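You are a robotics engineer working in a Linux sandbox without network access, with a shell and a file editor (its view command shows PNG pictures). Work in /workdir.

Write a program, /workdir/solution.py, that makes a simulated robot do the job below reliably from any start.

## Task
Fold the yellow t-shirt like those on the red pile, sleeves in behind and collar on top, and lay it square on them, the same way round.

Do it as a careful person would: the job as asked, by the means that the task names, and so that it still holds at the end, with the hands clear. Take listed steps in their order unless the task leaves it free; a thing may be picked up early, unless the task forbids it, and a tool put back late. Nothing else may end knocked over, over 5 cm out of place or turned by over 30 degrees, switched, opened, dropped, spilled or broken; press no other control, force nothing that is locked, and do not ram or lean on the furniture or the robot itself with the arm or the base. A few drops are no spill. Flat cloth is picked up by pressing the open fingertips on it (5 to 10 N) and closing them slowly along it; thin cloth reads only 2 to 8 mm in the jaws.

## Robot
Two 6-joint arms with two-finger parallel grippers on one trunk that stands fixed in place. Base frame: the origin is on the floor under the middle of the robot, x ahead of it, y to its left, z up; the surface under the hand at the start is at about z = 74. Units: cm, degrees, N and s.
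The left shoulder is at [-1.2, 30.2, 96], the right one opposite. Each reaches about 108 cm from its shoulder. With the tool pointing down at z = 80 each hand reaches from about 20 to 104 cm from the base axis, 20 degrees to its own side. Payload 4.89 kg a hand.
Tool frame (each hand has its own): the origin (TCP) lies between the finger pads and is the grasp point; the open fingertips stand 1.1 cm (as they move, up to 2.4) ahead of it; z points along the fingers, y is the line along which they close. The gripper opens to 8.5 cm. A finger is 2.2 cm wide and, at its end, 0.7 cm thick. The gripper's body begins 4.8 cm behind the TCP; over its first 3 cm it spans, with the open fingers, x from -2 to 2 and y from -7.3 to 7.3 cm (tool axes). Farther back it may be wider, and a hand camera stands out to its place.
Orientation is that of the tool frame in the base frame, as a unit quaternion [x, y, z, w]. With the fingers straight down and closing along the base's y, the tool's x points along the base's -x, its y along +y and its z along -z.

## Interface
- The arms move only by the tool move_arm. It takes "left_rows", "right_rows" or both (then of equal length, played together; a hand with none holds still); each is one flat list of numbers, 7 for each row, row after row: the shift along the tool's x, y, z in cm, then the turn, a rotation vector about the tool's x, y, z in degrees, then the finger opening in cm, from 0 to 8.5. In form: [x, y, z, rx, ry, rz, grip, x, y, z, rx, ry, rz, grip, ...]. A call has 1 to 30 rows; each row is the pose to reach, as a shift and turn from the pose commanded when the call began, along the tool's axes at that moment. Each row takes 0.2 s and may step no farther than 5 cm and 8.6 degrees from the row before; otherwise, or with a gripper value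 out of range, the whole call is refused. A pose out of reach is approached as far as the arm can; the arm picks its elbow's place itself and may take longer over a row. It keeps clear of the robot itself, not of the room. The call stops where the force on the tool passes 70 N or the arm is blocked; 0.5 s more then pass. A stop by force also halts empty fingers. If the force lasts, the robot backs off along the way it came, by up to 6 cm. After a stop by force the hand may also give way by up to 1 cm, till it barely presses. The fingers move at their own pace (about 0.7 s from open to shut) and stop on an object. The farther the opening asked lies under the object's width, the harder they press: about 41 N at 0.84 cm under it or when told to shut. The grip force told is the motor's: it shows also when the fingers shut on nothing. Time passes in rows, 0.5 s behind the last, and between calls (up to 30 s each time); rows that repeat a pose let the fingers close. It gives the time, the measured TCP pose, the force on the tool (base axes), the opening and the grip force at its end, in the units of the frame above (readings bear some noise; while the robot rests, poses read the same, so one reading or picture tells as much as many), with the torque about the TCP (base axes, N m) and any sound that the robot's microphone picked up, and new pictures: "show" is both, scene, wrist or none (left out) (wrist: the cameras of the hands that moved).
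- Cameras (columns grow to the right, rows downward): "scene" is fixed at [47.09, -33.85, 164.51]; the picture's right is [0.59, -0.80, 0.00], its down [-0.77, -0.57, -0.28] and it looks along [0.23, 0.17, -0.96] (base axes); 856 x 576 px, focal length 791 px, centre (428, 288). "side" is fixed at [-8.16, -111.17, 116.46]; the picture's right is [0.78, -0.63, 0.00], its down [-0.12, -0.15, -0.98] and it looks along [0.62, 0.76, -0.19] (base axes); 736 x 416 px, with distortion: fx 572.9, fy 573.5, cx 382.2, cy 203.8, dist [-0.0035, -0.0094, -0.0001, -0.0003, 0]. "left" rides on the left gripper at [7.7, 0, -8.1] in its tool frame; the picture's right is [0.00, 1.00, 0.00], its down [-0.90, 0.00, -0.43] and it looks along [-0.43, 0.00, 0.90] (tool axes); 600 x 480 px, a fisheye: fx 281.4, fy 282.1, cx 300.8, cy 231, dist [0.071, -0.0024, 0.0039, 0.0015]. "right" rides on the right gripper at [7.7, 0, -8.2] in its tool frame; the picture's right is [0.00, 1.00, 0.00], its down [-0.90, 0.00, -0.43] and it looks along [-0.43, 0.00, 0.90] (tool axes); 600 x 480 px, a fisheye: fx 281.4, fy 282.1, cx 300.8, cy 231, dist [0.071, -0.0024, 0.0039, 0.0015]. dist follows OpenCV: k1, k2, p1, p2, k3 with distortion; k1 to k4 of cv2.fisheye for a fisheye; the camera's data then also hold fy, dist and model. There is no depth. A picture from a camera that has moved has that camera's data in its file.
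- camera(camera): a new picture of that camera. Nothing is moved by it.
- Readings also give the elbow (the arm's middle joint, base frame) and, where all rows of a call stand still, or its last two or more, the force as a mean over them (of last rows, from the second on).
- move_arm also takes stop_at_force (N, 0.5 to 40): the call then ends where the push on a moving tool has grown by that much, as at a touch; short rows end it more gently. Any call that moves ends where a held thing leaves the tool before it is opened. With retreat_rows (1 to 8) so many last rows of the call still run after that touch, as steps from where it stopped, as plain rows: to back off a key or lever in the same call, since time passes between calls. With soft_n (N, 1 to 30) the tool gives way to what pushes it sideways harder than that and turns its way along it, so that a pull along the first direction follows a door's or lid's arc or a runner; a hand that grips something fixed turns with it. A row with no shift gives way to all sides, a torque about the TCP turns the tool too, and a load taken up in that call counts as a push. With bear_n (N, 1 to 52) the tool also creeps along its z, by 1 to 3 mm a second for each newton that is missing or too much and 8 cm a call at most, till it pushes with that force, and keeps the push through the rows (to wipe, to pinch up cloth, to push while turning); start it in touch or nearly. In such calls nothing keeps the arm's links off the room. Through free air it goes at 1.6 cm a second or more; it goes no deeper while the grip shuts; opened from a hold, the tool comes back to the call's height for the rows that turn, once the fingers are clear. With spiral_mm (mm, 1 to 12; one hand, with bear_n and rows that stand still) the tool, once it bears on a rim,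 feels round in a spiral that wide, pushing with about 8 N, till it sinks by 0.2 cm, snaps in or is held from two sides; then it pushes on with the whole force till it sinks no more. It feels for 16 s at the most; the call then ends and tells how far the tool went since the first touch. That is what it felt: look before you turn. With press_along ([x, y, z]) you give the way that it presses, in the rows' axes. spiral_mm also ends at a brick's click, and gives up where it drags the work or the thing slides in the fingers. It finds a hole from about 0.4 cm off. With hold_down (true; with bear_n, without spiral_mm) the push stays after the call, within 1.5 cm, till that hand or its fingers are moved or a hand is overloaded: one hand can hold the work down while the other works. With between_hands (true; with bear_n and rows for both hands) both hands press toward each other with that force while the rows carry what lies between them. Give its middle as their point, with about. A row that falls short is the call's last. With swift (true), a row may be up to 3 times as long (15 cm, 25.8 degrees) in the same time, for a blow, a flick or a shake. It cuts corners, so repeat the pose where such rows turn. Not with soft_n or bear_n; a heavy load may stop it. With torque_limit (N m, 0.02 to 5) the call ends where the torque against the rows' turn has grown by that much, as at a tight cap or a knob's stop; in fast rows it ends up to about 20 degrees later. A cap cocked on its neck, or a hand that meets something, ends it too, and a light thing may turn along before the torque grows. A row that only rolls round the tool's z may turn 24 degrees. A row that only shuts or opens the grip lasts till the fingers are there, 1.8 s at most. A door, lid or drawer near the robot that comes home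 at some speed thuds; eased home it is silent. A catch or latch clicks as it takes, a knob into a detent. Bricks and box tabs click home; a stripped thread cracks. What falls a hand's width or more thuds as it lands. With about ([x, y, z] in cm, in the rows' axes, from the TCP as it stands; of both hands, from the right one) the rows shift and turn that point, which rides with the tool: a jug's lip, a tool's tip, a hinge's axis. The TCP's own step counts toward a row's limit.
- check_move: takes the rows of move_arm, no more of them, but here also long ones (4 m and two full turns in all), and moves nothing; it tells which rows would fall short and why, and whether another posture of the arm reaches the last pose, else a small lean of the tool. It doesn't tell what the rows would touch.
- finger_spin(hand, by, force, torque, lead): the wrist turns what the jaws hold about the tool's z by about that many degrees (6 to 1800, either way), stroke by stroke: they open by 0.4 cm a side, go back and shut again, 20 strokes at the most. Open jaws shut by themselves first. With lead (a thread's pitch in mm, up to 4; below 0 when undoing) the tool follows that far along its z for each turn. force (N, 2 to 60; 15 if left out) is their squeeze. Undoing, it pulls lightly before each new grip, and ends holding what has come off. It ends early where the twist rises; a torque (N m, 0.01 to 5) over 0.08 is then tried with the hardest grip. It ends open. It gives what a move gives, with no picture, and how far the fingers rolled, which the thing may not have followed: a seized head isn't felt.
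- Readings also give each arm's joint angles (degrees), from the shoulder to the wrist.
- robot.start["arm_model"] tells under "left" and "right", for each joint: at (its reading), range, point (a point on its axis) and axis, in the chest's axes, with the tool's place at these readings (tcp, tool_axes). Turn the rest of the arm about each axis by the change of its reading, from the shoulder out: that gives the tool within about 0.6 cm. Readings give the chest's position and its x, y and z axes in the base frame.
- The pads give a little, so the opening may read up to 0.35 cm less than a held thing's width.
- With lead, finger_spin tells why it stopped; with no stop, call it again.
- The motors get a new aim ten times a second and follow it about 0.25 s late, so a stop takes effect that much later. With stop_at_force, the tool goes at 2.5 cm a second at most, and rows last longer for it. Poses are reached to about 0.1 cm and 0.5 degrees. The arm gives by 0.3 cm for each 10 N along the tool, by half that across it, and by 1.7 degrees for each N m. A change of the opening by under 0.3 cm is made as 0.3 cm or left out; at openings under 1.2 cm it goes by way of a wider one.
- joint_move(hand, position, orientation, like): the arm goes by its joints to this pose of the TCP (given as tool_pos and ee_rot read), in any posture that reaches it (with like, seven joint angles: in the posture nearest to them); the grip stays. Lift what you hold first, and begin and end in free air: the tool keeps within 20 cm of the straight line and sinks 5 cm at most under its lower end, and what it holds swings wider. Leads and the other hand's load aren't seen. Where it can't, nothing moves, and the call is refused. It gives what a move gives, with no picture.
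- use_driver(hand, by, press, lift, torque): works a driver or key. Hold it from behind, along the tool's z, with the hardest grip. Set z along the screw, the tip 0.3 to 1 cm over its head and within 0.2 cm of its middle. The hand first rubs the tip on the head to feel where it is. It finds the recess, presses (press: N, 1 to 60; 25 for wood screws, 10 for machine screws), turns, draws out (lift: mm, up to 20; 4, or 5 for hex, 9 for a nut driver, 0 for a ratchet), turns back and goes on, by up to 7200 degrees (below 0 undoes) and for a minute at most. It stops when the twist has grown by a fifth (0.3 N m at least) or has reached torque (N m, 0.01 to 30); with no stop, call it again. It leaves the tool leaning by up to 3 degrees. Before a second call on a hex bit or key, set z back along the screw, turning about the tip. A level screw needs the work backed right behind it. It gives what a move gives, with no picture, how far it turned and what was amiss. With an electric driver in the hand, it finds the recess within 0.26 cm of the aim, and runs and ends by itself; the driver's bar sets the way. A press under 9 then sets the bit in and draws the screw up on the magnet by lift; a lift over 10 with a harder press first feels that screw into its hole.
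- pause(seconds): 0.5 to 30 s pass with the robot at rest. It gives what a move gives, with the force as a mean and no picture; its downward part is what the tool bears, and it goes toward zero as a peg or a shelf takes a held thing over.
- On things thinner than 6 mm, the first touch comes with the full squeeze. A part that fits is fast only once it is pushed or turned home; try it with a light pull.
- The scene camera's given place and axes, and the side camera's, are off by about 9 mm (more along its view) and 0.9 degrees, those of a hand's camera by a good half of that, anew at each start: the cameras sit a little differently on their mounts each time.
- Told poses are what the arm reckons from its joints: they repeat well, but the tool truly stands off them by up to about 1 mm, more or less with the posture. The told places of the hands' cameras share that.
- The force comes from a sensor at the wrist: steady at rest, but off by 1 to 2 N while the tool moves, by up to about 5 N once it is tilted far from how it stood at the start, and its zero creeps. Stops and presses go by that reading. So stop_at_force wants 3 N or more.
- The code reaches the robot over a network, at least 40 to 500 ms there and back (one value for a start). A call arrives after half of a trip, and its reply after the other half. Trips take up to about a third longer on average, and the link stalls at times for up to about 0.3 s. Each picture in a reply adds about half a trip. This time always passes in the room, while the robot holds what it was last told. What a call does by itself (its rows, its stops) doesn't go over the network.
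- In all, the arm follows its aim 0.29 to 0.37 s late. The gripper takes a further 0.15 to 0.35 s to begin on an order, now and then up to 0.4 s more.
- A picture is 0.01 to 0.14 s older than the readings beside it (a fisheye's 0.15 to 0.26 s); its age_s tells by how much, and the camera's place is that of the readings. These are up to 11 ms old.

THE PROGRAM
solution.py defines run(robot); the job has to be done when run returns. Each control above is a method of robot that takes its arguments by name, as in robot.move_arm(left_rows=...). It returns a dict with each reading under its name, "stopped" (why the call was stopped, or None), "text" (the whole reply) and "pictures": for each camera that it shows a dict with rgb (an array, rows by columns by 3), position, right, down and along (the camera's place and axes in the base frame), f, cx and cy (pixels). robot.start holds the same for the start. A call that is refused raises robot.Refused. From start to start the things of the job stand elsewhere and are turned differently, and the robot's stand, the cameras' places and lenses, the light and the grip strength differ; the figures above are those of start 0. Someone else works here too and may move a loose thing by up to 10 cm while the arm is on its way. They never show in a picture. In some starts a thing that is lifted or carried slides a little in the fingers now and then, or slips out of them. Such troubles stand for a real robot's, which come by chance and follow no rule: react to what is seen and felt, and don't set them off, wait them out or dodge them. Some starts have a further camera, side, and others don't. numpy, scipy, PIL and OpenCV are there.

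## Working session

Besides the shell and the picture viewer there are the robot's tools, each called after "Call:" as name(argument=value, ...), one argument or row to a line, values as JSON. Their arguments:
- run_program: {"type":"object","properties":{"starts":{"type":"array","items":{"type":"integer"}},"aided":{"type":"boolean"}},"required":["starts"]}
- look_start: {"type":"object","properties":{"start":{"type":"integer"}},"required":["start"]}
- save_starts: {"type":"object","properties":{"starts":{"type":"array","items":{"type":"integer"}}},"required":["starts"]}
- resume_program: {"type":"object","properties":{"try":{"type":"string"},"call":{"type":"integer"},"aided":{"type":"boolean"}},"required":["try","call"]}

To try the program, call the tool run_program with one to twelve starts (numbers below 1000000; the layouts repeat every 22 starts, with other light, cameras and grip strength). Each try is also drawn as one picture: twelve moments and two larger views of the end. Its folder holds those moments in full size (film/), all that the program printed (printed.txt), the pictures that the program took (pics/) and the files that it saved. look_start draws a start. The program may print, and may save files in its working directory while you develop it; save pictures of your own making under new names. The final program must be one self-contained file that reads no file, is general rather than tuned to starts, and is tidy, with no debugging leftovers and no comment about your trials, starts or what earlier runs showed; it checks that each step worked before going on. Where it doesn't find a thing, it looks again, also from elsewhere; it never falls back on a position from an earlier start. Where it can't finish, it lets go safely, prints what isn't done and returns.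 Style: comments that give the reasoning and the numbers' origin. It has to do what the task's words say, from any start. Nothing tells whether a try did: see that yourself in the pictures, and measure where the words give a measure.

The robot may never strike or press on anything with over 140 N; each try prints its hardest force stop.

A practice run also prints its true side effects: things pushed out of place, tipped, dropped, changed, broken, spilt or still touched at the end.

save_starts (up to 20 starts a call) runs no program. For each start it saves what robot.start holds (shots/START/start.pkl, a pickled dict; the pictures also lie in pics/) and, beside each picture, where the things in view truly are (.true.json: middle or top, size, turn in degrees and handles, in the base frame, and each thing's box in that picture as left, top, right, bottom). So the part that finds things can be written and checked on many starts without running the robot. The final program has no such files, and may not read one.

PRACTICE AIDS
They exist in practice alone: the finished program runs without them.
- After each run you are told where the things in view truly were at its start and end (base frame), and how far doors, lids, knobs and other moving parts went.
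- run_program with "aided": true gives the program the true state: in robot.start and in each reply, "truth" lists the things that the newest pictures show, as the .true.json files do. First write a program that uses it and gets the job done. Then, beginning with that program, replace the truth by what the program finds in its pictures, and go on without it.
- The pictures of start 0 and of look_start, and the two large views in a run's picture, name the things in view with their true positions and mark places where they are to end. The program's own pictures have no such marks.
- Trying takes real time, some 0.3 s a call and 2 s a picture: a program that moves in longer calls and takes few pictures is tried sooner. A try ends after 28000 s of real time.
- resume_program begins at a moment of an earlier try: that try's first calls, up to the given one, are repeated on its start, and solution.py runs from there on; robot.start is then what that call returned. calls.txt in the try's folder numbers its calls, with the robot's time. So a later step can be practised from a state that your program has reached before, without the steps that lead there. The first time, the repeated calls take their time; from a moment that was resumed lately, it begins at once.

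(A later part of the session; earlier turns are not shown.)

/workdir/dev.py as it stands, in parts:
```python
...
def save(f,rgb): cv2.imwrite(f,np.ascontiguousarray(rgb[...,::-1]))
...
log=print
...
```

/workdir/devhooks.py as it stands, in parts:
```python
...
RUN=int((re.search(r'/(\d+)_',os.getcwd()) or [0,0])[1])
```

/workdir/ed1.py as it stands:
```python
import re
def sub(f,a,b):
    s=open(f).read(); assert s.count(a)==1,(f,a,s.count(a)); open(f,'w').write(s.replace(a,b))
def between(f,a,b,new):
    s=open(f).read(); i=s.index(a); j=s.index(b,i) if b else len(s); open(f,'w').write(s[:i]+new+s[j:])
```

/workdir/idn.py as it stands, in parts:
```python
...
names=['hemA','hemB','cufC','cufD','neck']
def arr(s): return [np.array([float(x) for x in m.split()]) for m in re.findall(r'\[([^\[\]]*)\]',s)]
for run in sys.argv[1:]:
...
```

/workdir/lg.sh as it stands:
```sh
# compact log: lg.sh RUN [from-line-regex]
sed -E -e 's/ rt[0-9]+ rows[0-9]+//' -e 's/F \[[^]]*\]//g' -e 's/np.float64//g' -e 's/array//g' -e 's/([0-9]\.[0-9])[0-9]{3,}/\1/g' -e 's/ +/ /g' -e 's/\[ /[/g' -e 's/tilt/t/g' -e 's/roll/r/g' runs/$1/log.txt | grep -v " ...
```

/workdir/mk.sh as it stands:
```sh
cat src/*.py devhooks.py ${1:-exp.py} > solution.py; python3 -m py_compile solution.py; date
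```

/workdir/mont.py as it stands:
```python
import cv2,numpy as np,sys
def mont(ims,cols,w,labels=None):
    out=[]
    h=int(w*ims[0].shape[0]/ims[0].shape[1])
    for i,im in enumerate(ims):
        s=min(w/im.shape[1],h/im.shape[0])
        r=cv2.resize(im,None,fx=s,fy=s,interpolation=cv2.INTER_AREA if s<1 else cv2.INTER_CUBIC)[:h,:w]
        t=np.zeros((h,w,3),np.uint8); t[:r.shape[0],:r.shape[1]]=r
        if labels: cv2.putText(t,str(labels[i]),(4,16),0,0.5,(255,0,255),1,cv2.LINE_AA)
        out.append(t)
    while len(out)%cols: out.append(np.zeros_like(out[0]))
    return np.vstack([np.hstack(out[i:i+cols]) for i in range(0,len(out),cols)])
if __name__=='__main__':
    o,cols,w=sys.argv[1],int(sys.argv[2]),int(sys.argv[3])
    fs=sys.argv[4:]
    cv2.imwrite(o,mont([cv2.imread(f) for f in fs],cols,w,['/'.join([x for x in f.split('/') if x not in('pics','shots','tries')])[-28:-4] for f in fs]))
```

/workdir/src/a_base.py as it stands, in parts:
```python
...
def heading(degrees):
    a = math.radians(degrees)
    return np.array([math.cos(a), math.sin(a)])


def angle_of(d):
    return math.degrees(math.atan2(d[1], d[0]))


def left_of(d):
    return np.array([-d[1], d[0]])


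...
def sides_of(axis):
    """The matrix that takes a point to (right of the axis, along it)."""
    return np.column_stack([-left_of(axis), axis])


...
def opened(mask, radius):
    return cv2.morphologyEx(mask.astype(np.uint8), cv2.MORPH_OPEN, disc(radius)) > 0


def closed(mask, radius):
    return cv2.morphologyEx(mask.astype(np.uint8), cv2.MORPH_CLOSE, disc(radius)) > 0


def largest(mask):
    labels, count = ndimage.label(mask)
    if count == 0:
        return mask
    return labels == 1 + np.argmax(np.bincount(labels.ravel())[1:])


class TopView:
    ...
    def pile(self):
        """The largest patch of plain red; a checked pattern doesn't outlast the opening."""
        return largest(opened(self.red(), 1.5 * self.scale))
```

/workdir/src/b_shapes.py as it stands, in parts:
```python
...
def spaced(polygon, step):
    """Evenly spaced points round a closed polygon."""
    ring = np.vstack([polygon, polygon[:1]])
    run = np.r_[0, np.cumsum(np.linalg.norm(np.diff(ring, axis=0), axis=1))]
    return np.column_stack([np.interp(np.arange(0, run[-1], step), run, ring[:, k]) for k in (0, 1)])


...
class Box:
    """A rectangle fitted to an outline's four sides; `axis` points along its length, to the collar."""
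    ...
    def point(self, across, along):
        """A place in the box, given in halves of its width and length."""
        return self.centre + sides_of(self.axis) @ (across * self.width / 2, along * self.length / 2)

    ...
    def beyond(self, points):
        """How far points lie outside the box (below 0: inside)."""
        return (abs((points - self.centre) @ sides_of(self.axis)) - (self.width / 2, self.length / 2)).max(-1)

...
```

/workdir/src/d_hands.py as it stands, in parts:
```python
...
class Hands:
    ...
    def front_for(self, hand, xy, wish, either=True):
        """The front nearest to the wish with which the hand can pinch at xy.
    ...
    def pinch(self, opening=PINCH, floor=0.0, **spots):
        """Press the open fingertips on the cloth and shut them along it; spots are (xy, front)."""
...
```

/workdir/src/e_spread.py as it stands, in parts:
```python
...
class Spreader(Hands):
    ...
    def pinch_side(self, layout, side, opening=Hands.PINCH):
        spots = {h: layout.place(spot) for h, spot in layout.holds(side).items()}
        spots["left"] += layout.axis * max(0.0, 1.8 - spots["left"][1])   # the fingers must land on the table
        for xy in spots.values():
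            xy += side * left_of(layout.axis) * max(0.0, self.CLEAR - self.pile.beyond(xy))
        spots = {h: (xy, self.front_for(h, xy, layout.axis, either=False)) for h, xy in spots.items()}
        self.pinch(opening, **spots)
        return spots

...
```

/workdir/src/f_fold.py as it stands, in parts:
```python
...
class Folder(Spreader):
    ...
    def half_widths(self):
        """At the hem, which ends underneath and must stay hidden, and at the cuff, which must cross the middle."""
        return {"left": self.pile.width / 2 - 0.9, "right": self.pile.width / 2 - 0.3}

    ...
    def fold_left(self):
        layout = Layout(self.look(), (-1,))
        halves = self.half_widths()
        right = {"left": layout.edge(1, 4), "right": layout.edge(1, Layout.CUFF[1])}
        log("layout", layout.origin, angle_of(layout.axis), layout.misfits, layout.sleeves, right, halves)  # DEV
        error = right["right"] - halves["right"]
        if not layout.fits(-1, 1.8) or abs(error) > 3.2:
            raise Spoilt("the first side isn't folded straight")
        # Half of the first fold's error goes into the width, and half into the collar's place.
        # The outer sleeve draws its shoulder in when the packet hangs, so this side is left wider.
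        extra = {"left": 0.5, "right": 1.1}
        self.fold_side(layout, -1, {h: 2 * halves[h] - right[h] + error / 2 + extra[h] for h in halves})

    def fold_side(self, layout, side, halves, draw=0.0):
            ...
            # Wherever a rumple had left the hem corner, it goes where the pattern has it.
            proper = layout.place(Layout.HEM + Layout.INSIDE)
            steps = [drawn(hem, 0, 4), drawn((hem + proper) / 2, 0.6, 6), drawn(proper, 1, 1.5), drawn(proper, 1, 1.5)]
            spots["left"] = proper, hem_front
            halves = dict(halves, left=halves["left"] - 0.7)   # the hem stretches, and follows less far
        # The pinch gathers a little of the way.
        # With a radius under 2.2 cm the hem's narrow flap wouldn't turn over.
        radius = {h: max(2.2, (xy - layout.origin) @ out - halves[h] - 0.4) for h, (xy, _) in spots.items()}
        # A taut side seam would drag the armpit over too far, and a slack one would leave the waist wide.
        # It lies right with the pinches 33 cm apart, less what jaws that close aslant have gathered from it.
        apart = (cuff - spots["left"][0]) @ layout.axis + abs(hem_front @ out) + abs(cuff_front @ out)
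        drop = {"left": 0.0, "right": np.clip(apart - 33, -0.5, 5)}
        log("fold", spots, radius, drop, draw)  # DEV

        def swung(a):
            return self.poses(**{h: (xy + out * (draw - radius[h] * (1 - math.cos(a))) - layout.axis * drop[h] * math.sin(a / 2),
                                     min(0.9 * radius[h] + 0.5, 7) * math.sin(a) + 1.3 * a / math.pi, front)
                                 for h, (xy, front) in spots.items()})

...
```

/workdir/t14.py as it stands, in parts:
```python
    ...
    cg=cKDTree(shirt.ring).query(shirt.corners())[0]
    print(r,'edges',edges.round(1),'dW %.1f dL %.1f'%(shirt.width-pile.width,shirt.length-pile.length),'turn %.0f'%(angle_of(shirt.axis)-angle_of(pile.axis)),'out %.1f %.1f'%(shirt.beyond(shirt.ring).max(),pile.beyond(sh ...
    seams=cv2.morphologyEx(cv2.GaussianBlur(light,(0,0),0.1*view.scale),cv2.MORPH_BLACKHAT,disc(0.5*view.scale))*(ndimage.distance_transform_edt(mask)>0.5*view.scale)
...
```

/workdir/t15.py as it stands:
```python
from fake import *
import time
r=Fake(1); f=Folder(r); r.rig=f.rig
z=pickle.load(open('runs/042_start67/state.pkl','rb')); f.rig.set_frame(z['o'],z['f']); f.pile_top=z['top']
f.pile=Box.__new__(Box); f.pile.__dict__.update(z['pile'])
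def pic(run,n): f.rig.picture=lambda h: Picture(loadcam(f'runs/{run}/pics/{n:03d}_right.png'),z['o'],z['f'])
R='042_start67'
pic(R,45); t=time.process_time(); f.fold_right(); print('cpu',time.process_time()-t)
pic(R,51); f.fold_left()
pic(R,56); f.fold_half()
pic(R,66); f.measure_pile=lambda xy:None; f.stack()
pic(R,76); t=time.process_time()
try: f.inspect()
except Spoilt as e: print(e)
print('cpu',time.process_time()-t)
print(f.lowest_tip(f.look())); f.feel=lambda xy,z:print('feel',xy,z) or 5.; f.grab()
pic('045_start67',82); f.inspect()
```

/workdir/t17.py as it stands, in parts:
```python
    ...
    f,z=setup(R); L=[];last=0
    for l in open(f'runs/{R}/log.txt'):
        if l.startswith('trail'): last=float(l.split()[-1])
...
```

View /workdir/v/a.png

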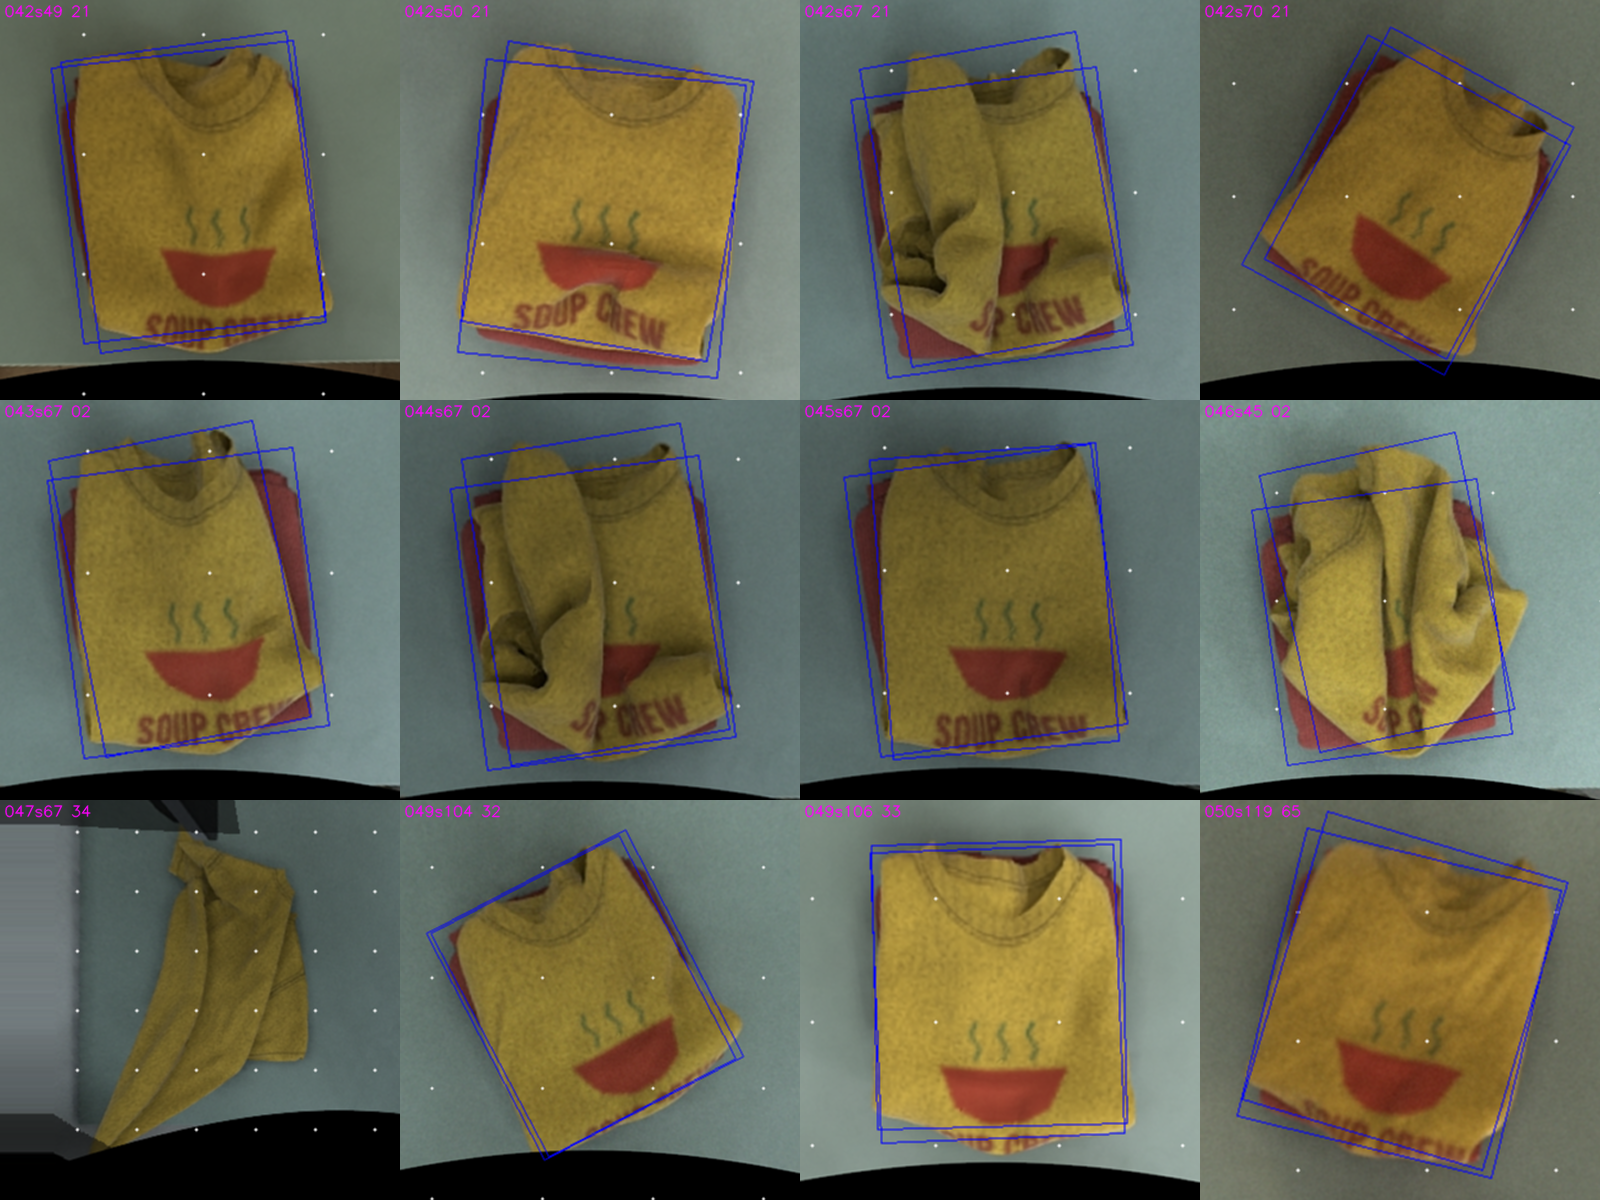

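```bash
cd /workdir && cat > prof.py <<'E'
"""prof.py RUN.. : width profile of strips and finals, from the collar end"""
from dev import *
import sys,re
def mask_of(f):
    im=cv2.imread(f)[::-1]; b,g,r=[np.log(cv2.GaussianBlur(im[...,k].astype(np.float32),(0,0),0.8)+2) for k in range(3)]
    blue=(im[...,0]>200)&(im[...,2]<60)|(im[...,2]>200)&(im[...,0]<60)&(im[...,1]<30)
    m=((b-g<-0.5)&(r-g<0.55))
    return ndimage.binary_fill_holes(closed(largest(opened(closed(m,1),1)),6))
def ring_of(m,scale):
    c=max(cv2.findContours(m.astype(np.uint8),cv2.RETR_EXTERNAL,cv2.CHAIN_APPROX_NONE)[0],key=len)[:,0]/scale
    return spaced(c.astype(float),0.2)
def profile(ring,axis,ys):
    b=Box(ring,axis); loc=(ring-b.point(0,1))@sides_of(b.axis); out=[]
    for y in ys:
        x=loc[abs(loc[:,1]+y)<0.6,0]; out.append((x.min(),x.max()) if len(x) else (0,0))
    return np.array(out),b
np.set_printoptions(precision=1)
for R in sys.argv[1:]:
    fs=sorted(glob.glob(f'runs/{R}/top*.png'),key=lambda f:int(f.split('top')[1][:-4])); sh=[cv2.imread(f).shape[:2] for f in fs]
    L=open(f'runs/{R}/log.txt').read().split('\n')
    folds=[l for l in L if l.startswith('fold')]; ang=[float(re.sub(r'\[.*\]','',l).split()[2]) for l in L if l.startswith('pile')]
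    print('==',R)
    for l in folds[:2]: print('   ',re.sub(r'np.float64|array|(?<=\.\d)\d+|[()\' ]','',l[4:]))
    for i,s in enumerate(sh):
        if s==(416,544) and sh[i-1]==(448,448) and i>1:
            p,b=profile(ring_of(mask_of(fs[i-3]),5),heading(90),(3,6,10,15,20,24,35,45)); print('  strip',np.ptp(p,axis=1),'L',-p[:,0],'R',p[:,1])
        if s==(480,480) and sh[i-1]!=s:
            r=ring_of(mask_of(fs[i]),10); p,b=profile(r,heading(ang[-1] if ang else 90),(3,6,10,15,20)); loc=r@sides_of(heading(ang[-1] if ang else angle_of(b.axis)))
            print('  final',np.ptp(p,axis=1),'ext',np.ptp(loc,axis=0),'fill %.2f'%(cv2.contourArea(r.astype(np.float32))/np.prod(np.ptp(loc,axis=0))))
E
python3 prof.py 042_start49 042_start50 042_start67 042_start70 049_start104 049_start106 050_start119 050_start124 050_start129 050_start130 2>&1 | cut -c1-230
```

```text
== 042_start49
    {left:[41.4,3.8],[0.,1.],right:[51.8,35.],[0.,1.]}{left:5.8,right:13.6}{left:0.0,right:-0.5}8.0
    {left:[18.5,5.9],[-0.1,1.],right:[11.6,39.2],[0.1,1.]}{left:6.3,right:13.9}{left:0.0,right:-0.1}0.0
  strip [19.7 19.7 19.7 18.9 18.5 18.4 17.  16.7] L [9.2 9.3 9.5 9.5 9.6 9.6 8.5 7.6] R [10.5 10.4 10.3  9.5  8.9  8.8  8.5  9.1]
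  final [17.6 18.8 19.2 19.3 19.5] ext [20.  25.7] fill 0.85
== 042_start50
    {left:[42.3,4.9],[0.,1.],right:[52.8,36.8],[0.,1.]}{left:5.9,right:14.0}{left:0.0,right:-0.5}8.0
    {left:[19.2,4.8],[0.,1.],right:[11.3,38.2],[0.,1.]}{left:6.3,right:14.0}{left:0.0,right:0.1}0.0
  strip [19.5 19.6 20.  19.2 18.2 18.4 17.8 17. ] L [ 9.6  9.8 10.   9.7  8.9  9.2  9.   8.4] R [ 9.9  9.9 10.   9.5  9.3  9.3  8.8  8.6]
  final [18.2 18.8 19.1 20.  19.1] ext [20.6 22.8] fill 0.86
== 042_start67
    {left:[41.7,4.1],[0.,1.],right:[51.7,35.9],[0.,1.]}{left:5.8,right:13.6}{left:0.0,right:-0.5}8.0
    {left:[19.,3.9],[0.,1.],right:[10.6,38.2],[0.,1.]}{left:5.7,right:14.0}{left:0.0,right:1.1}0.0
  strip [18.2 18.8 19.2 19.  18.6 18.6 18.4 17.7] L [8.9 9.  9.3 9.5 9.6 9.6 9.1 7.6] R [ 9.2  9.8  9.9  9.5  9.1  9.   9.4 10.1]
  final [14.  17.  18.1 19.2 18.7] ext [19.8 25.5] fill 0.78
== 042_start70
    {left:[41.5,3.7],[0.,1.],right:[51.4,36.9],[0.,1.]}{left:5.7,right:13.2}{left:0.0,right:0.5}8.0
    {left:[19.9,4.4],[0.1,1.],right:[12.4,39.8],[0.1,1.]}{left:4.5,right:12.7}{left:0.0,right:1.9}0.0
  strip [17.1 18.3 19.2 19.3 19.5 19.3 19.4 17.5] L [ 8.9  9.1  9.4  9.6  9.9 10.   9.7  7.9] R [8.3 9.2 9.8 9.8 9.6 9.3 9.7 9.6]
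  final [15.4 17.5 18.1 19.4 21. ] ext [21.5 24.8] fill 0.77
== 049_start104
    {left:[40.2,4.3],[0.1,1.],right:[53.,36.5],[0.1,1.]}{left:5.8,right:14.9}{left:0.0,right:-0.0}8.0
    {left:[18.,5.5],[-0.1,1.],right:[11.4,40.1],[0.1,1.]}{left:5.1,right:12.4}{left:0.0,right:1.0}0.0
  strip [19.1 20.3 20.9 20.6 20.2 20.2 20.1 17.9] L [ 9.5  9.8 10.1 10.4 10.5 10.3 10.   8.5] R [ 9.5 10.5 10.8 10.2  9.8 10.  10.1  9.3]
  final [17.  17.9 19.  19.6 21.9] ext [22.  23.9] fill 0.79
== 049_start106
    {left:[40.9,4.5],[0.1,1.],right:[53.1,37.6],[0.1,1.]}{left:5.8,right:14.9}{left:0.0,right:0.6}8.0
    {left:[19.1,4.5],[0.1,1.],right:[10.8,38.2],[0.1,1.]}{left:5.2,right:13.0}{left:0.0,right:0.2}0.0
  strip [19.5 19.9 20.  19.9 20.1 20.3 19.9 17.9] L [ 9.5  9.7  9.8 10.  10.1 10.2 10.   8.8] R [10.  10.2 10.2  9.9 10.  10.   9.9  9.1]
  final [18.  18.8 19.6 19.9 20.9] ext [21. 25.] fill 0.83
== 050_start119
    {left:[44.4,5.6],[-0.,1.],right:[53.2,40.3],[-0.,1.]}{left:5.8,right:13.5}{left:0.0,right:1.6}8.0
    {left:[21.2,5.7],[0.,1.],right:[13.,38.4],[-0.2,1.]}{left:6.5,right:12.5}{left:0.0,right:-0.2}0.0
  strip [17.6 18.2 19.  19.4 20.2 20.  20.2 19. ] L [ 8.7  8.9  9.4  9.8 10.2 10.1 10.1  9.6] R [ 8.9  9.3  9.6  9.6 10.   9.9 10.1  9.4]
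  final [15.9 16.9 18.1 18.9 19.8] ext [19.9 25.4] fill 0.80
  strip [19.5 19.5 19.9 19.7 19.3 19.  18.9 18. ] L [10.2 10.   9.9  9.7  9.6  9.6  9.5  8.9] R [ 9.3  9.5 10.   9.9  9.7  9.4  9.5  9.1]
  final [18.  19.  19.6 20.2 19.8] ext [20.4 25. ] fill 0.83
== 050_start124
    {left:[45.2,3.7],[0.,1.],right:[50.4,38.9],[0.,1.]}{left:5.8,right:9.1}{left:0.0,right:2.2}4.3
    {left:[18.4,3.8],[-0.1,1.],right:[10.8,37.8],[-0.5,0.9]}{left:6.0,right:13.0}{left:0.0,right:1.2}0.0
  strip [16.1 17.8 18.6 20.  20.8 21.5 20.6 18.2] L [ 8.4  8.8  9.3 10.1 10.5 10.8 10.2  9.6] R [ 7.7  9.   9.3  9.9 10.3 10.7 10.5  8.6]
  final [16.2 16.5 18.1 19.9 21.7] ext [21.7 24.5] fill 0.76
  strip [16.6 18.1 19.9 21.4 22.  22.4 22.2 17. ] L [ 8.1  8.8  9.5 10.8 11.3 11.5 11.2  8. ] R [ 8.5  9.3 10.4 10.6 10.7 10.9 11.   9. ]
  final [15.  16.4 17.8 18.3 17.5] ext [23.4 26.1] fill 0.67
  strip [14.2 15.1 16.6 18.4 20.3 20.9 19.3 17.3] L [ 7.4  7.   7.8  9.1 10.8 11.1  9.3  7.6] R [6.8 8.1 8.8 9.3 9.5 9.8 9.9 9.7]
  final [12.3 16.7 17.5 19.4 21.9] ext [22.1 25.3] fill 0.70
== 050_start129
    {left:[46.,5.1],[-0.,1.],right:[53.4,40.],[-0.,1.]}{left:5.9,right:12.1}{left:0.0,right:1.8}8.0
    {left:[22.9,5.3],[0.,1.],right:[14.8,39.],[-0.1,1.]}{left:6.2,right:12.1}{left:0.0,right:0.5}0.0
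  strip [17.2 18.  19.2 19.8 20.4 20.8 20.4 19. ] L [ 8.5  8.8  9.6  9.9 10.3 10.4 10.1  9.5] R [ 8.7  9.2  9.7  9.9 10.1 10.4 10.3  9.5]
  final [16.2 16.2 17.2 19.4 22.1] ext [22.2 24.3] fill 0.72
  strip [17.4 18.  18.8 19.2 19.8 20.2 19.3 18.2] L [ 8.9  9.1  9.5  9.7  9.9 10.1  9.7  8.8] R [ 8.5  8.9  9.3  9.5  9.9 10.1  9.5  9.4]
  final [14.8 16.3 17.3 19.3 19.9] ext [20.5 24.2] fill 0.78
  strip [18.5 19.4 20.2 21.1 21.8 21.8 20.4 15.3] L [ 8.6  9.3 10.  10.7 11.1 10.9 10.1  8.7] R [ 9.9 10.1 10.1 10.3 10.7 10.9 10.3  6.6]
  final [ 8.7 17.  18.4 19.4 19.8] ext [21.8 28.4] fill 0.65
== 050_start130
    {left:[42.1,4.4],[0.,1.],right:[52.1,37.6],[0.,1.]}{left:5.8,right:14.1}{left:0.0,right:0.2}8.0
    {left:[18.6,3.9],[-0.1,1.],right:[10.2,38.],[-0.1,1.]}{left:5.8,right:13.0}{left:0.0,right:1.1}0.0
  strip [20.  20.4 20.6 20.4 19.8 19.6 19.2 18.6] L [ 9.   9.5  9.9 10.3 10.1 10.2  9.4  8.7] R [11.  10.9 10.7 10.1  9.7  9.4  9.8  9.9]
  final [18.5 19.  18.9 19.3 20.9] ext [21.1 25.2] fill 0.81
```

```bash
cd /workdir && for r in 037_start44 037_start45 037_start46 037_start48 038_start44 038_start45 038_start46 038_start48 039_start45 040_start45 041_start45 048_start102; do echo == $r; sh lg.sh $r 200 | grep -E '^(fold|strip)' | head -3; python3 prof.py $r 2>/dev/null | grep -E 'strip|final'; done 2>&1 | cut -c1-220; grep -n "drop" runs/03[789]_start45/solution.py runs/04[01]_start45/solution.py | cut -c1-220
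```

```text
== 037_start44
== 037_start45
== 037_start46
== 037_start48
== 038_start44
fold {'left': (([41.5, 5.3]), ([0., 1.])), 'right': (([51.8, 36.5]), ([0., 1.]))} {'left': (4.2), 'right': (12.3)} {'left': 0.0, 'right': (-1.0)} 8.0
fold {'left': (([17.6, 5.4]), ([-0.1, 1. ])), 'right': (([10.4, 40.2]), ([0., 1.]))} {'left': (6.5), 'right': (12.9)} {'left': 0.0, 'right': (1.6)} 0.0
strip [34.1 26.7] 88.4 21.3 48.2 0.7 -1.8
  strip [21.  21.8 22.2 22.  21.8 21.8 21.  19.8] L [10.1 10.4 10.9 11.  11.  11.1 10.4  9.6] R [11.  11.4 11.3 11.1 10.8 10.7 10.6 10.3]
  final [18.6 20.6 21.3 21.7 22.3] ext [22.5 24.7] fill 0.83
== 038_start45
fold {'left': (([43.4, 7.8]), ([-0., 1.])), 'right': (([52.6, 40. ]), ([-0., 1.]))} {'left': (4.0), 'right': (12.7)} {'left': 0.0, 'right': (-1.0)} 8.0
fold {'left': (([19.1, 6.9]), ([0., 1.])), 'right': (([9.9, 40.2]), ([0., 1.]))} {'left': (6.6), 'right': (13.1)} {'left': 0.0, 'right': (0.2)} 0.0
strip [35.5 29.1] 93.8 21.7 47.8 1.4 -2.3
  strip [22.7 23.8 23.9 23.3 22.1 21.4 20.7 19.9] L [11.3 11.7 11.8 11.9 11.2 10.7 10.3 11.3] R [11.3 12.1 12.1 11.4 10.8 10.8 10.4  8.5]
  final [22.  23.  23.7 21.1 17.3] ext [25.1 25.9] fill 0.71
== 038_start46
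fold {'left': (([40.4, 3.6]), ([0.1, 1. ])), 'right': (([51.4, 35.7]), ([0.1, 1. ]))} {'left': (4.6), 'right': (12.4)} {'left': 0.0, 'right': (-0.4)} 8.0
fold {'left': (([17.9, 4.1]), ([-0.1, 1. ])), 'right': (([11.3, 38.9]), ([-0.1, 1. ]))} {'left': (6.1), 'right': (12.2)} {'left': 0.0, 'right': (1.4)} 0.0
strip [34.2 25. ] 89.9 18.1 46.3 1.8 -1.3
  strip [19.4 19.6 20.  19.8 18.8 18.  16.6 16.8] L [ 8.4  9.   9.8 10.   9.6  9.   8.2  8.8] R [11.  10.6 10.2  9.8  9.2  9.   8.4  8. ]
  final [17.2 18.4 19.4 19.5 20.3] ext [20.6 23.7] fill 0.83
== 038_start48
== 039_start45
== 040_start45
  final [11.3 21.9 24.1 19.8 13.7] ext [24.1 21.7] fill 0.70
== 041_start45
== 048_start102
fold {'left': (([40.1, 4.9]), ([0., 1.])), 'right': (([49.5, 38.3]), ([0., 1.]))} {'left': (5.8), 'right': (12.4)} {'left': 0.0, 'right': (0.8)} 7.0
fold {'left': (([17.1, 6.8]), ([-0.3, 1. ])), 'right': (([9.7, 39.5]), ([-0.6, 0.8]))} {'left': (5.1), 'right': (12.7)} {'left': 0.0, 'right': (0.1)} 0.0
strip [33.2 27.8] 83.9 17.7 44.6 1.0 -1.8
  strip [16.2 17.3 17.7 17.6 18.2 18.3 18.3 16.9] L [8.5 8.7 8.7 8.8 9.3 9.3 9.1 8.3] R [7.7 8.6 9.  8.7 8.9 9.  9.2 8.6]
  final [14.8 16.3 17.4 17.8 19.5] ext [19.5 24.2] fill 0.78
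runs/037_start45/solution.py:1055:        drop = {"left": 0.0, "right": np.clip(apart - 33, -1, 5)}
runs/037_start45/solution.py:1056:        log("fold", spots, radius, drop, draw)  # DEV
runs/037_start45/solution.py:1059:            return self.poses(**{h: (xy + out * (draw - radius[h] * (1 - math.cos(a))) - layout.axis * drop[h] * math.sin(a / 2),
runs/038_start45/solution.py:1057:        drop = {"left": 0.0, "right": np.clip(apart - 33, -1, 5)}
runs/038_start45/solution.py:1058:        log("fold", spots, radius, drop, draw)  # DEV
runs/038_start45/solution.py:1061:            return self.poses(**{h: (xy + out * (draw - radius[h] * (1 - math.cos(a))) - layout.axis * drop[h] * math.sin(a / 2),
runs/039_start45/solution.py:1057:        drop = {"left": 0.0, "right": np.clip(apart - 33, -1, 5)}
runs/039_start45/solution.py:1058:        log("fold", spots, radius, drop, draw)  # DEV
runs/039_start45/solution.py:1061:            return self.poses(**{h: (xy + out * (draw - radius[h] * (1 - math.cos(a))) - layout.axis * drop[h] * math.sin(a / 2),
runs/040_start45/solution.py:1057:        drop = {"left": 0.0, "right": np.clip(apart - 33, -1, 5)}
runs/040_start45/solution.py:1058:        log("fold", spots, radius, drop, draw)  # DEV
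runs/040_start45/solution.py:1061:            return self.poses(**{h: (xy + out * (draw - radius[h] * (1 - math.cos(a))) - layout.axis * drop[h] * math.sin(a / 2),
runs/041_start45/solution.py:1057:        drop = {"left": 0.0, "right": np.clip(apart - 33, -1, 5)}
runs/041_start45/solution.py:1058:        log("fold", spots, radius, drop, draw)  # DEV
runs/041_start45/solution.py:1061:            return self.poses(**{h: (xy + out * (draw - radius[h] * (1 - math.cos(a))) - layout.axis * drop[h] * math.sin(a / 2),
```

```bash
cd /workdir && for r in runs/0[23]*; do n=$(grep -c '^fold' $r/log.txt 2>/dev/null); [ "${n:-0}" -gt 0 ] && { echo == $r; sh lg.sh ${r#runs/} 200 | grep -E '^(fold|strip)' | head -3; }; done 2>&1 | cut -c1-200 | head -70
```

```text
== runs/020_start25
fold {'left': (([43.6, 4.8]), ([-0., 1.])), 'right': (([53.4, 38.4]), ([-0., 1.]))} {'left': (4.1), 'right': (12.9)}
fold {'left': (([15.5, 4.5]), ([-0.4, 0.9])), 'right': (([5. , 39.9]), ([-0.5, 0.9]))} {'left': (4.4), 'right': (12.0)}
strip [29.9 25.6] 91.3 17.8 47.3 0.4 -1.3
== runs/020_start32
fold {'left': (([42. , 7.6]), ([-0., 1.])), 'right': (([50.8, 37.2]), ([-0., 1.]))} {'left': (4.7), 'right': (13.1)}
fold {'left': (([12.9, 4.5]), ([-0.5, 0.9])), 'right': (([2.1, 38.2]), ([-0.9, 0.5]))} {'left': (4.9), 'right': (12.1)}
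strip [27.2 26.4] 93.2 17.8 45.3 0.8 -1.5
== runs/029_start32
fold {'left': (([40.6, 3.5]), ([0., 1.])), 'right': (([52.4, 37.3]), ([0., 1.]))} {'left': (4.1), 'right': (13.4)} {'left': 0.0, 'right': (1.3)}
fold {'left': (([11.6, 4.2]), ([-0.6, 0.8])), 'right': (([3.4, 38.4]), ([-0.7, 0.7]))} {'left': (4.4), 'right': (12.4)} {'left': 0.0, 'right': (0.5)}
strip [28.3 25. ] 87.7 18.2 47.8 0.5 -1.5
== runs/033_start25
fold {'left': (([40.8, 3.2]), ([0., 1.])), 'right': (([50.8, 34.1]), ([0., 1.]))} {'left': (4.5), 'right': (11.6)} {'left': 0.0, 'right': (2.0)} 8.0
fold {'left': (([19.5, 3.5]), ([0.1, 1. ])), 'right': (([11.2, 36.2]), ([0.1, 1. ]))} {'left': (2.9), 'right': (12.0)} {'left': 0.0, 'right': (2.0)} 0.0
strip [34.4 24.9] 86.8 21.4 46.0
== runs/038_start44
fold {'left': (([41.5, 5.3]), ([0., 1.])), 'right': (([51.8, 36.5]), ([0., 1.]))} {'left': (4.2), 'right': (12.3)} {'left': 0.0, 'right': (-1.0)} 8.0
fold {'left': (([17.6, 5.4]), ([-0.1, 1. ])), 'right': (([10.4, 40.2]), ([0., 1.]))} {'left': (6.5), 'right': (12.9)} {'left': 0.0, 'right': (1.6)} 0.0
strip [34.1 26.7] 88.4 21.3 48.2 0.7 -1.8
== runs/038_start45
fold {'left': (([43.4, 7.8]), ([-0., 1.])), 'right': (([52.6, 40. ]), ([-0., 1.]))} {'left': (4.0), 'right': (12.7)} {'left': 0.0, 'right': (-1.0)} 8.0
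fold {'left': (([19.1, 6.9]), ([0., 1.])), 'right': (([9.9, 40.2]), ([0., 1.]))} {'left': (6.6), 'right': (13.1)} {'left': 0.0, 'right': (0.2)} 0.0
strip [35.5 29.1] 93.8 21.7 47.8 1.4 -2.3
== runs/038_start46
fold {'left': (([40.4, 3.6]), ([0.1, 1. ])), 'right': (([51.4, 35.7]), ([0.1, 1. ]))} {'left': (4.6), 'right': (12.4)} {'left': 0.0, 'right': (-0.4)} 8.0
fold {'left': (([17.9, 4.1]), ([-0.1, 1. ])), 'right': (([11.3, 38.9]), ([-0.1, 1. ]))} {'left': (6.1), 'right': (12.2)} {'left': 0.0, 'right': (1.4)} 0.0
strip [34.2 25. ] 89.9 18.1 46.3 1.8 -1.3
```

```bash
cd /workdir && cat > prof2.py <<'E'
"""per side: where the cuff was pinched, where it was put, and the edge that came of it"""
from dev import *
import sys,re
src=open('prof.py').read(); exec(src[src.index('def mask_of'):src.index('np.set_printoptions')])
def arr(s): return [np.array([float(x) for x in m.replace(',',' ').split()]) for m in re.findall(r'\[([^\[\]]*)\]',s)]
np.set_printoptions(precision=1,sign=' ')
rows=[]
for R in sys.argv[1:]:
    fs=sorted(glob.glob(f'runs/{R}/top*.png'),key=lambda f:int(f.split('top')[1][:-4])); sh=[cv2.imread(f).shape[:2] for f in fs]
    strips=[fs[i-3] for i,s in enumerate(sh) if s==(416,544) and sh[i-1]==(448,448) and i>1]
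    L=open(f'runs/{R}/log.txt').read().split('\n'); folds=[]; T=None
    for n,l in enumerate(L):
        if l.startswith('   truth'): T=arr(l)
        if l.startswith('layout'): lay=(arr(l)[0],heading(float(l.split(']')[1].split()[0]))); T0=T
        if l.startswith('fold'):
            t=next(x for x in L[n:] if re.match(r't\d',x)); a=arr(t); b=arr(l)
            folds.append(dict(lay=lay,hem0=b[0],cuff0=b[2],hem1=a[0][:2],cuff1=a[2][:2],T0=T0))
        if l.startswith('packet') and strips:
            ring=ring_of(mask_of(strips.pop(0)),5)+(-4,-8); o,ax=folds[-1]['lay']; loc=(ring-o)@sides_of(ax)
            for side,f in ((1,folds[-2]),(-1,folds[-1])):
                to=lambda p,l=(o,ax):(p[:2]-l[0])@sides_of(l[1])*(side,1)
                e=np.array([(side*loc[abs(loc[:,1]-y)<0.6,0]).max() for y in (43.5,40,35,29,23,12,3)])
                tr=''
                if f['T0']: tr=max((to(p,f['lay']) for p in f['T0'][2:4]),key=lambda p:p[0])
                print(R[:3]+R[9:].rjust(4),'R' if side>0 else 'L','true',tr,'cuff',to(f['cuff0'],f['lay']),'>',to(f['cuff1']),'hem',to(f['hem0'],f['lay']),'>',to(f['hem1']),'edge',e)
                rows.append([side,*to(f['cuff0'],f['lay']),*to(f['cuff1']),*to(f['hem1']),*e])
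np.save('rows.npy',rows)
E
python3 prof2.py 038_start44 038_start45 038_start46 042_start49 042_start50 042_start67 042_start70 048_start102 049_start104 049_start106 050_start119 050_start124 050_start129 050_start130 2>&1 | sort -k3,3 -s | cut -c1-230
```

```text
038  44 L true [ 24.7  35. ] cuff [ 24.2  35.5] > [-1.6 33.9] hem [ 15.4   1.1] > [ 2.4  0.9] edge [ 10.5  10.8  11.1  10.9  11.    9.9   9.1]
038  45 L true [ 24.4  34.4] cuff [ 24.6  34.2] > [-1.7 34. ] hem [ 15.1   1. ] > [ 1.8  1. ] edge [ 11.6  11.9  11.7  11.1   9.7   8.3   8.6]
038  46 L true [ 24.9  35.9] cuff [ 24.1  35.9] > [-0.3 34.4] hem [ 14.9   1.7] > [ 2.7  1.6] edge [  9.9  10.4  10.9  10.7   9.4   7.5   7.5]
042  49 L true [ 25.3  35.1] cuff [ 24.7  35.3] > [-3.1 35.6] hem [ 15.3   2.6] > [ 2.5  2.6] edge [ 8.5  8.8  9.   9.2  9.3  8.5  7.8]
042  50 L true [ 25.2  35. ] cuff [ 24.4  34.6] > [-3.7 34.5] hem [ 15.5   1.5] > [ 2.9  1.3] edge [  9.9  10.2  10.3   9.7   9.5   9.4   9. ]
042  67 L true [ 25.2  35.3] cuff [ 24.3  35.8] > [-3.7 34.6] hem [ 15.1   1.7] > [ 3.5  1.6] edge [  9.5   9.8  10.1  10.4  10.4  10.    8.8]
042  70 L true [ 24.1  36.1] cuff [ 23.5  36.9] > [-1.9 34.8] hem [ 14.2   1.9] > [ 5.2  1.8] edge [  9.9  10.3  10.6  10.9  11.3  11.1   9.4]
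048 102 L true [ 24.4  34.4] cuff [ 24.4  35.1] > [-1. 35.] hem [ 14.9   3. ] > [ 4.6  2.8] edge [ 8.   8.2  8.6  9.2  9.5  9.8  9.4]
049 104 L true [ 24.2  35.8] cuff [ 24.   34.9] > [-0.9 33.9] hem [ 14.4   1. ] > [ 4.1  1.2] edge [  9.8  10.1  10.4  10.4  10.1   9.6   8.2]
049 106 L true [ 25.   35.7] cuff [ 24.7  34.6] > [-1.3 34.4] hem [ 14.7   1.4] > [ 4.3  1.3] edge [  9.9  10.2  10.5  10.6  10.7  10.6   9.7]
050 119 L true [ 25.2  34.9] cuff [ 23.9  34.6] > [-1.2 34.9] hem [ 15.3   2. ] > [ 2.3  2. ] edge [  9.4   9.5  10.1  10.5  10.4  10.2   9.7]
050 119 L true [ 23.8  35.9] cuff [ 24.2  35.1] > [-1.7 35.2] hem [ 13.8   2.2] > [ 9.5  2.1] edge [  9.6   9.8  10.   10.1  10.5  11.   11.1]
050 124 L true [ 24.7  35.5] cuff [ 24.4  34.8] > [-1.6 33.5] hem [ 15.2   1.2] > [ 3.2  1.2] edge [  8.3   8.6   9.2  10.1  10.4   9.7   9. ]
050 124 L true [ 17.4  35.9] cuff [ 19.5  37.9] > [  4.   34.7] hem [ 15.   2.] > [ 6.2  1.9] edge [  9.4  10.3  11.4  12.7  13.   12.8   9.9]
050 124 L true [ 19.4  36.2] cuff [ 19.3  39.3] > [  4.4  34.8] hem [ 14.4   2. ] > [ 5.6  2. ] edge [  6.8   6.6   8.4  10.7  11.6  10.4   9.4]
050 129 L true [ 23.9  34.5] cuff [ 23.5  35. ] > [-0.6 34.4] hem [ 14.3   1.6] > [ 2.   1.5] edge [ 10.   10.1  10.5  10.5  10.5   9.5   8.2]
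050 129 L true [ 26.9  36.8] cuff [ 25.8  35.4] > [-3.  34.8] hem [ 14.1   2.1] > [ 4.   2.1] edge [ 10.   10.3  10.3  10.3  10.5   9.9   8.7]
050 129 L true [ 22.9  36.4] cuff [ 22.9  37.2] > [  1.9  35.3] hem [ 14.1   2.2] > [ 6.5  2.2] edge [ 10.7  11.4  12.2  12.7  12.4  11.4   9.4]
050 130 L true [ 24.7  35.1] cuff [ 24.8  34.8] > [-1.3 33.8] hem [ 15.2   1. ] > [ 3.6  1.1] edge [ 11.3  11.7  12.   12.   11.6  10.4   9.5]
038  44 R true [ 23.2  33.2] cuff [ 24.4  33. ] > [  1.   34.4] hem [ 14.8   1.6] > [ 8.1  2. ] edge [ 10.9  11.3  11.1  10.6  10.8  11.   10.8]
038  45 R true [ 24.6  33.5] cuff [ 25.   33.5] > [  0.7  34.7] hem [ 14.8   1.6] > [ 9.1  2. ] edge [ 11.3  12.1  11.9  11.6  11.8  12.3  11.2]
038  46 R true [ 24.2  35.1] cuff [ 24.1  34.3] > [-0.7 35.7] hem [ 14.8   1.7] > [ 6.3  2.8] edge [ 9.3  9.   9.   8.7  8.7  9.2  9.4]
042  49 R true [ 23.4  34.1] cuff [ 23.9  33.2] > [-3.5 34. ] hem [ 14.8   1.6] > [ 4.1  2.1] edge [ 11.2  11.   10.5   9.5   9.    8.4   8.9]
042  50 R true [ 22.6  34.3] cuff [ 24.3  34. ] > [-2.9 34.9] hem [ 14.8   1.8] > [ 3.7  2.1] edge [ 9.5  9.6  9.6  8.9  8.9  8.4  8.2]
042  67 R true [ 23.   35.1] cuff [ 24.   33.8] > [-2.5 35. ] hem [ 14.8   1.8] > [ 4.1  2.2] edge [ 8.7  9.3  9.3  8.5  8.2  8.4  9. ]
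042  70 R true [ 23.6  34.6] cuff [ 23.6  35.2] > [-2.9 35.1] hem [ 14.9   1.7] > [ 4.   2.2] edge [ 7.4  8.4  8.8  8.4  8.1  8.2  8.1]
048 102 R true [ 22.5  34.9] cuff [ 22.6  35.5] > [-2.3 35.3] hem [ 14.7   1.8] > [ 3.6  2.4] edge [ 8.4  9.3  9.2  8.8  8.7  8.5  8.2]
049 104 R true [ 25.8  35.4] cuff [ 25.2  34.7] > [-4.1 34.5] hem [ 14.7   1.6] > [ 4.4  1.5] edge [  9.3  10.4  10.6   9.9  10.1  10.6  10. ]
049 106 R true [ 26.3  36.3] cuff [ 25.3  35.4] > [-4.3 35.4] hem [ 14.8   1.7] > [ 3.5  2.4] edge [ 9.7  9.9  9.7  9.5  9.6  9.3  8.9]
050 119 R true [ 24.3  35.6] cuff [ 23.7  36.3] > [-2.6 35. ] hem [ 14.8   1.6] > [ 4.3  2.1] edge [  8.3   8.9   9.1   9.4   9.7  10.    9.5]
050 119 R true [ 25.8  33.9] cuff [ 24.9  32.9] > [-4.4 34.4] hem [ 14.8   1.7] > [ 2.5  2.8] edge [  9.8  10.    9.8   9.3   8.7   7.8   6.9]
050 124 R true [ 24.2  36.6] cuff [ 19.4  37. ] > [  1.4  35. ] hem [ 14.8   1.7] > [ 4.4  2.1] edge [  8.2   9.3   9.9  10.4  11.1  11.    9.3]
050 124 R true [ 19.9  35.7] cuff [ 21.3  35.4] > [-1.6 35.2] hem [ 14.8   1.8] > [ 2.9  2.3] edge [ 7.4  8.3  9.1  9.1  9.4  9.4  7.5]
050 124 R true [ 21.3  35.4] cuff [ 21.2  35.9] > [-0.5 35.4] hem [ 14.8   1.7] > [ 3.7  2.5] edge [ 7.2  8.5  9.   9.1  9.2  8.9  8.3]
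050 129 R true [ 21.8  37. ] cuff [ 22.3  36.5] > [-1.1 34.9] hem [ 14.8   1.6] > [ 5.   2.1] edge [  7.6   8.3   8.8   9.5  10.3  10.9  10.8]
050 129 R true [ 25.5  37.4] cuff [ 25.2  36.9] > [-4.4 35.2] hem [ 14.8   1.7] > [ 4.1  2.3] edge [ 7.6  8.2  8.7  9.2  9.7  9.5  9.8]
050 129 R true [ 19.4  35.5] cuff [ 20.8  36.6] > [-0.9 35.7] hem [ 14.8   1.7] > [ 2.   2.7] edge [ 7.7  8.1  8.5  8.9  9.5  9.3  6.5]
050 130 R true [ 24.5  35.3] cuff [ 24.5  35. ] > [-3.1 34.9] hem [ 14.8   1.7] > [ 4.7  2.2] edge [ 8.8  8.7  8.7  8.2  8.1  8.8  9.3]
```

```bash
cd /workdir && python3 - <<'E'
import numpy as np
np.set_printoptions(precision=2,suppress=True,linewidth=200)
r=np.load('rows.npy'); side,cx0,cy0,cx1,cy1,hx1,hy1=r[:,:7].T; e=r[:,7:]
X=np.c_[np.ones(len(r)),(cx0+cx1)/2-11,cy1-cy0,(14.8+hx1)/2-9.3,side]
for k,y in enumerate((43.5,40,35,29,23,12,3)):
    w,*_=np.linalg.lstsq(X,e[:,k],rcond=None); print(y,w,'sd',(X@w-e[:,k]).std().round(2))
X=np.c_[X,cy0-35]
for k,y in enumerate((43.5,40,35,29,23,12,3)):
    w,*_=np.linalg.lstsq(X,e[:,k],rcond=None); print(y,w,'sd',(X@w-e[:,k]).std().round(2))
E
```

```text
43.5 [ 9.49  0.68  0.47 -0.06 -0.4 ] sd 0.92
40 [ 9.85  0.63  0.38 -0.04 -0.25] sd 0.97
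35 [ 9.99  0.7   0.1  -0.04 -0.24] sd 0.84
29 [ 9.8   0.73 -0.27  0.06 -0.29] sd 0.65
23 [ 9.7   0.52 -0.44  0.33 -0.22] sd 0.65
12 [ 9.36  0.12 -0.33  0.82 -0.13] sd 0.75
3 [ 8.81  0.13 -0.05  0.84 -0.07] sd 0.68
43.5 [ 9.23  0.4  -0.52  0.14 -0.29 -0.98] sd 0.81
40 [ 9.59  0.36 -0.61  0.16 -0.15 -0.98] sd 0.86
35 [ 9.78  0.48 -0.69  0.12 -0.15 -0.79] sd 0.76
29 [ 9.68  0.6  -0.74  0.15 -0.24 -0.46] sd 0.61
23 [ 9.62  0.44 -0.72  0.39 -0.19 -0.27] sd 0.64
12 [ 9.32  0.08 -0.49  0.85 -0.12 -0.15] sd 0.75
3 [ 8.69  0.01 -0.48  0.93 -0.03 -0.43] sd 0.65
```

```bash
cd /workdir && cat > e.py <<'E'
from ed1 import sub, between
D='src/d_hands.py'; E='src/e_spread.py'; F='src/f_fold.py'
between(E,'''        for xy in spots.values():
            xy += side''','''        self.pinch(opening, **spots)''','''        for hand, xy in spots.items():
            # Close to the pile the jaws close along its edge, as the hand is only 2 cm thick the other way.
            inward, gap = side * left_of(layout.axis), self.pile.beyond(xy)
            wish = inward if gap < self.CLEAR else layout.axis
            xy = xy + inward * max(0.0, 2.2 - gap)
            spots[hand] = xy, self.front_for(hand, xy, wish, either=False)
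''')
sub(F,'''        """At the hem, which ends underneath and must stay hidden, and at the cuff, which must cross the middle."""
        return {"left": self.pile.width / 2 - 0.9, "right": self.pile.width / 2 - 0.3}''',
'''        """At the hem and at the cuff. The strip is to widen upward: hung from its fold, the packet narrows there."""
        return {"left": self.pile.width / 2 - 1.1, "right": self.pile.width / 2 + 0.3}''')
sub(F,'''extra = {"left": 0.5, "right": 1.1}''','''extra = {"left": 0.3, "right": 1.4}''')
between(F,'''        # A taut side seam would''','''        def swung''','''        # Mirrored in a line that slants outward, the cuff lands higher up; but the side seam must stay slack.
        rise = {"left": 0.0, "right": np.clip(34.8 - (cuff - spots["left"][0]) @ layout.axis, -3, 1)}
        log("fold", spots, radius, rise, draw)  # DEV

''')
sub(F,'''- layout.axis * drop[h] *''','''+ layout.axis * rise[h] *''')
E
python3 e.py; echo 'Hands.DEADLINE=262' > exp_once.py; python3 t15.py 2>&1 | tail -5; sh mk.sh exp_once.py
```

```text
   96.8 [ 36.  -34.   26.    0.   -0.   -1.   -2.7] [78.4  16.8   4.62 -0.   -0.   -1.   11.18]
   99.5 [ 36.  -34.   26.    0.   -0.   -1.   -2.7] [78.4  16.8  40.   -0.   -0.   -1.   11.18]
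   101.2 [ 36.  -34.   26.    0.   -0.   -1.   -2.7] [78.29 20.59 29.8  -0.   -0.   -1.   10.02]
final [-1.65 -0.18  1.44 -0.02] -1.8104524496281869 1.444783382890808 -2.8520879641236405 2.5
final [-1.65 -0.18  1.44 -0.02] -1.8 1.4 {'its size': 1.8, 'its edges': 1.7, 'its place': 2.0, 'a part that sticks out': 0.7, 'its corners': 2.3, 'creases': 0.9, 'a hidden front': 5.7, 'its collar': 2.5}
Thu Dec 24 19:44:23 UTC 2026
```

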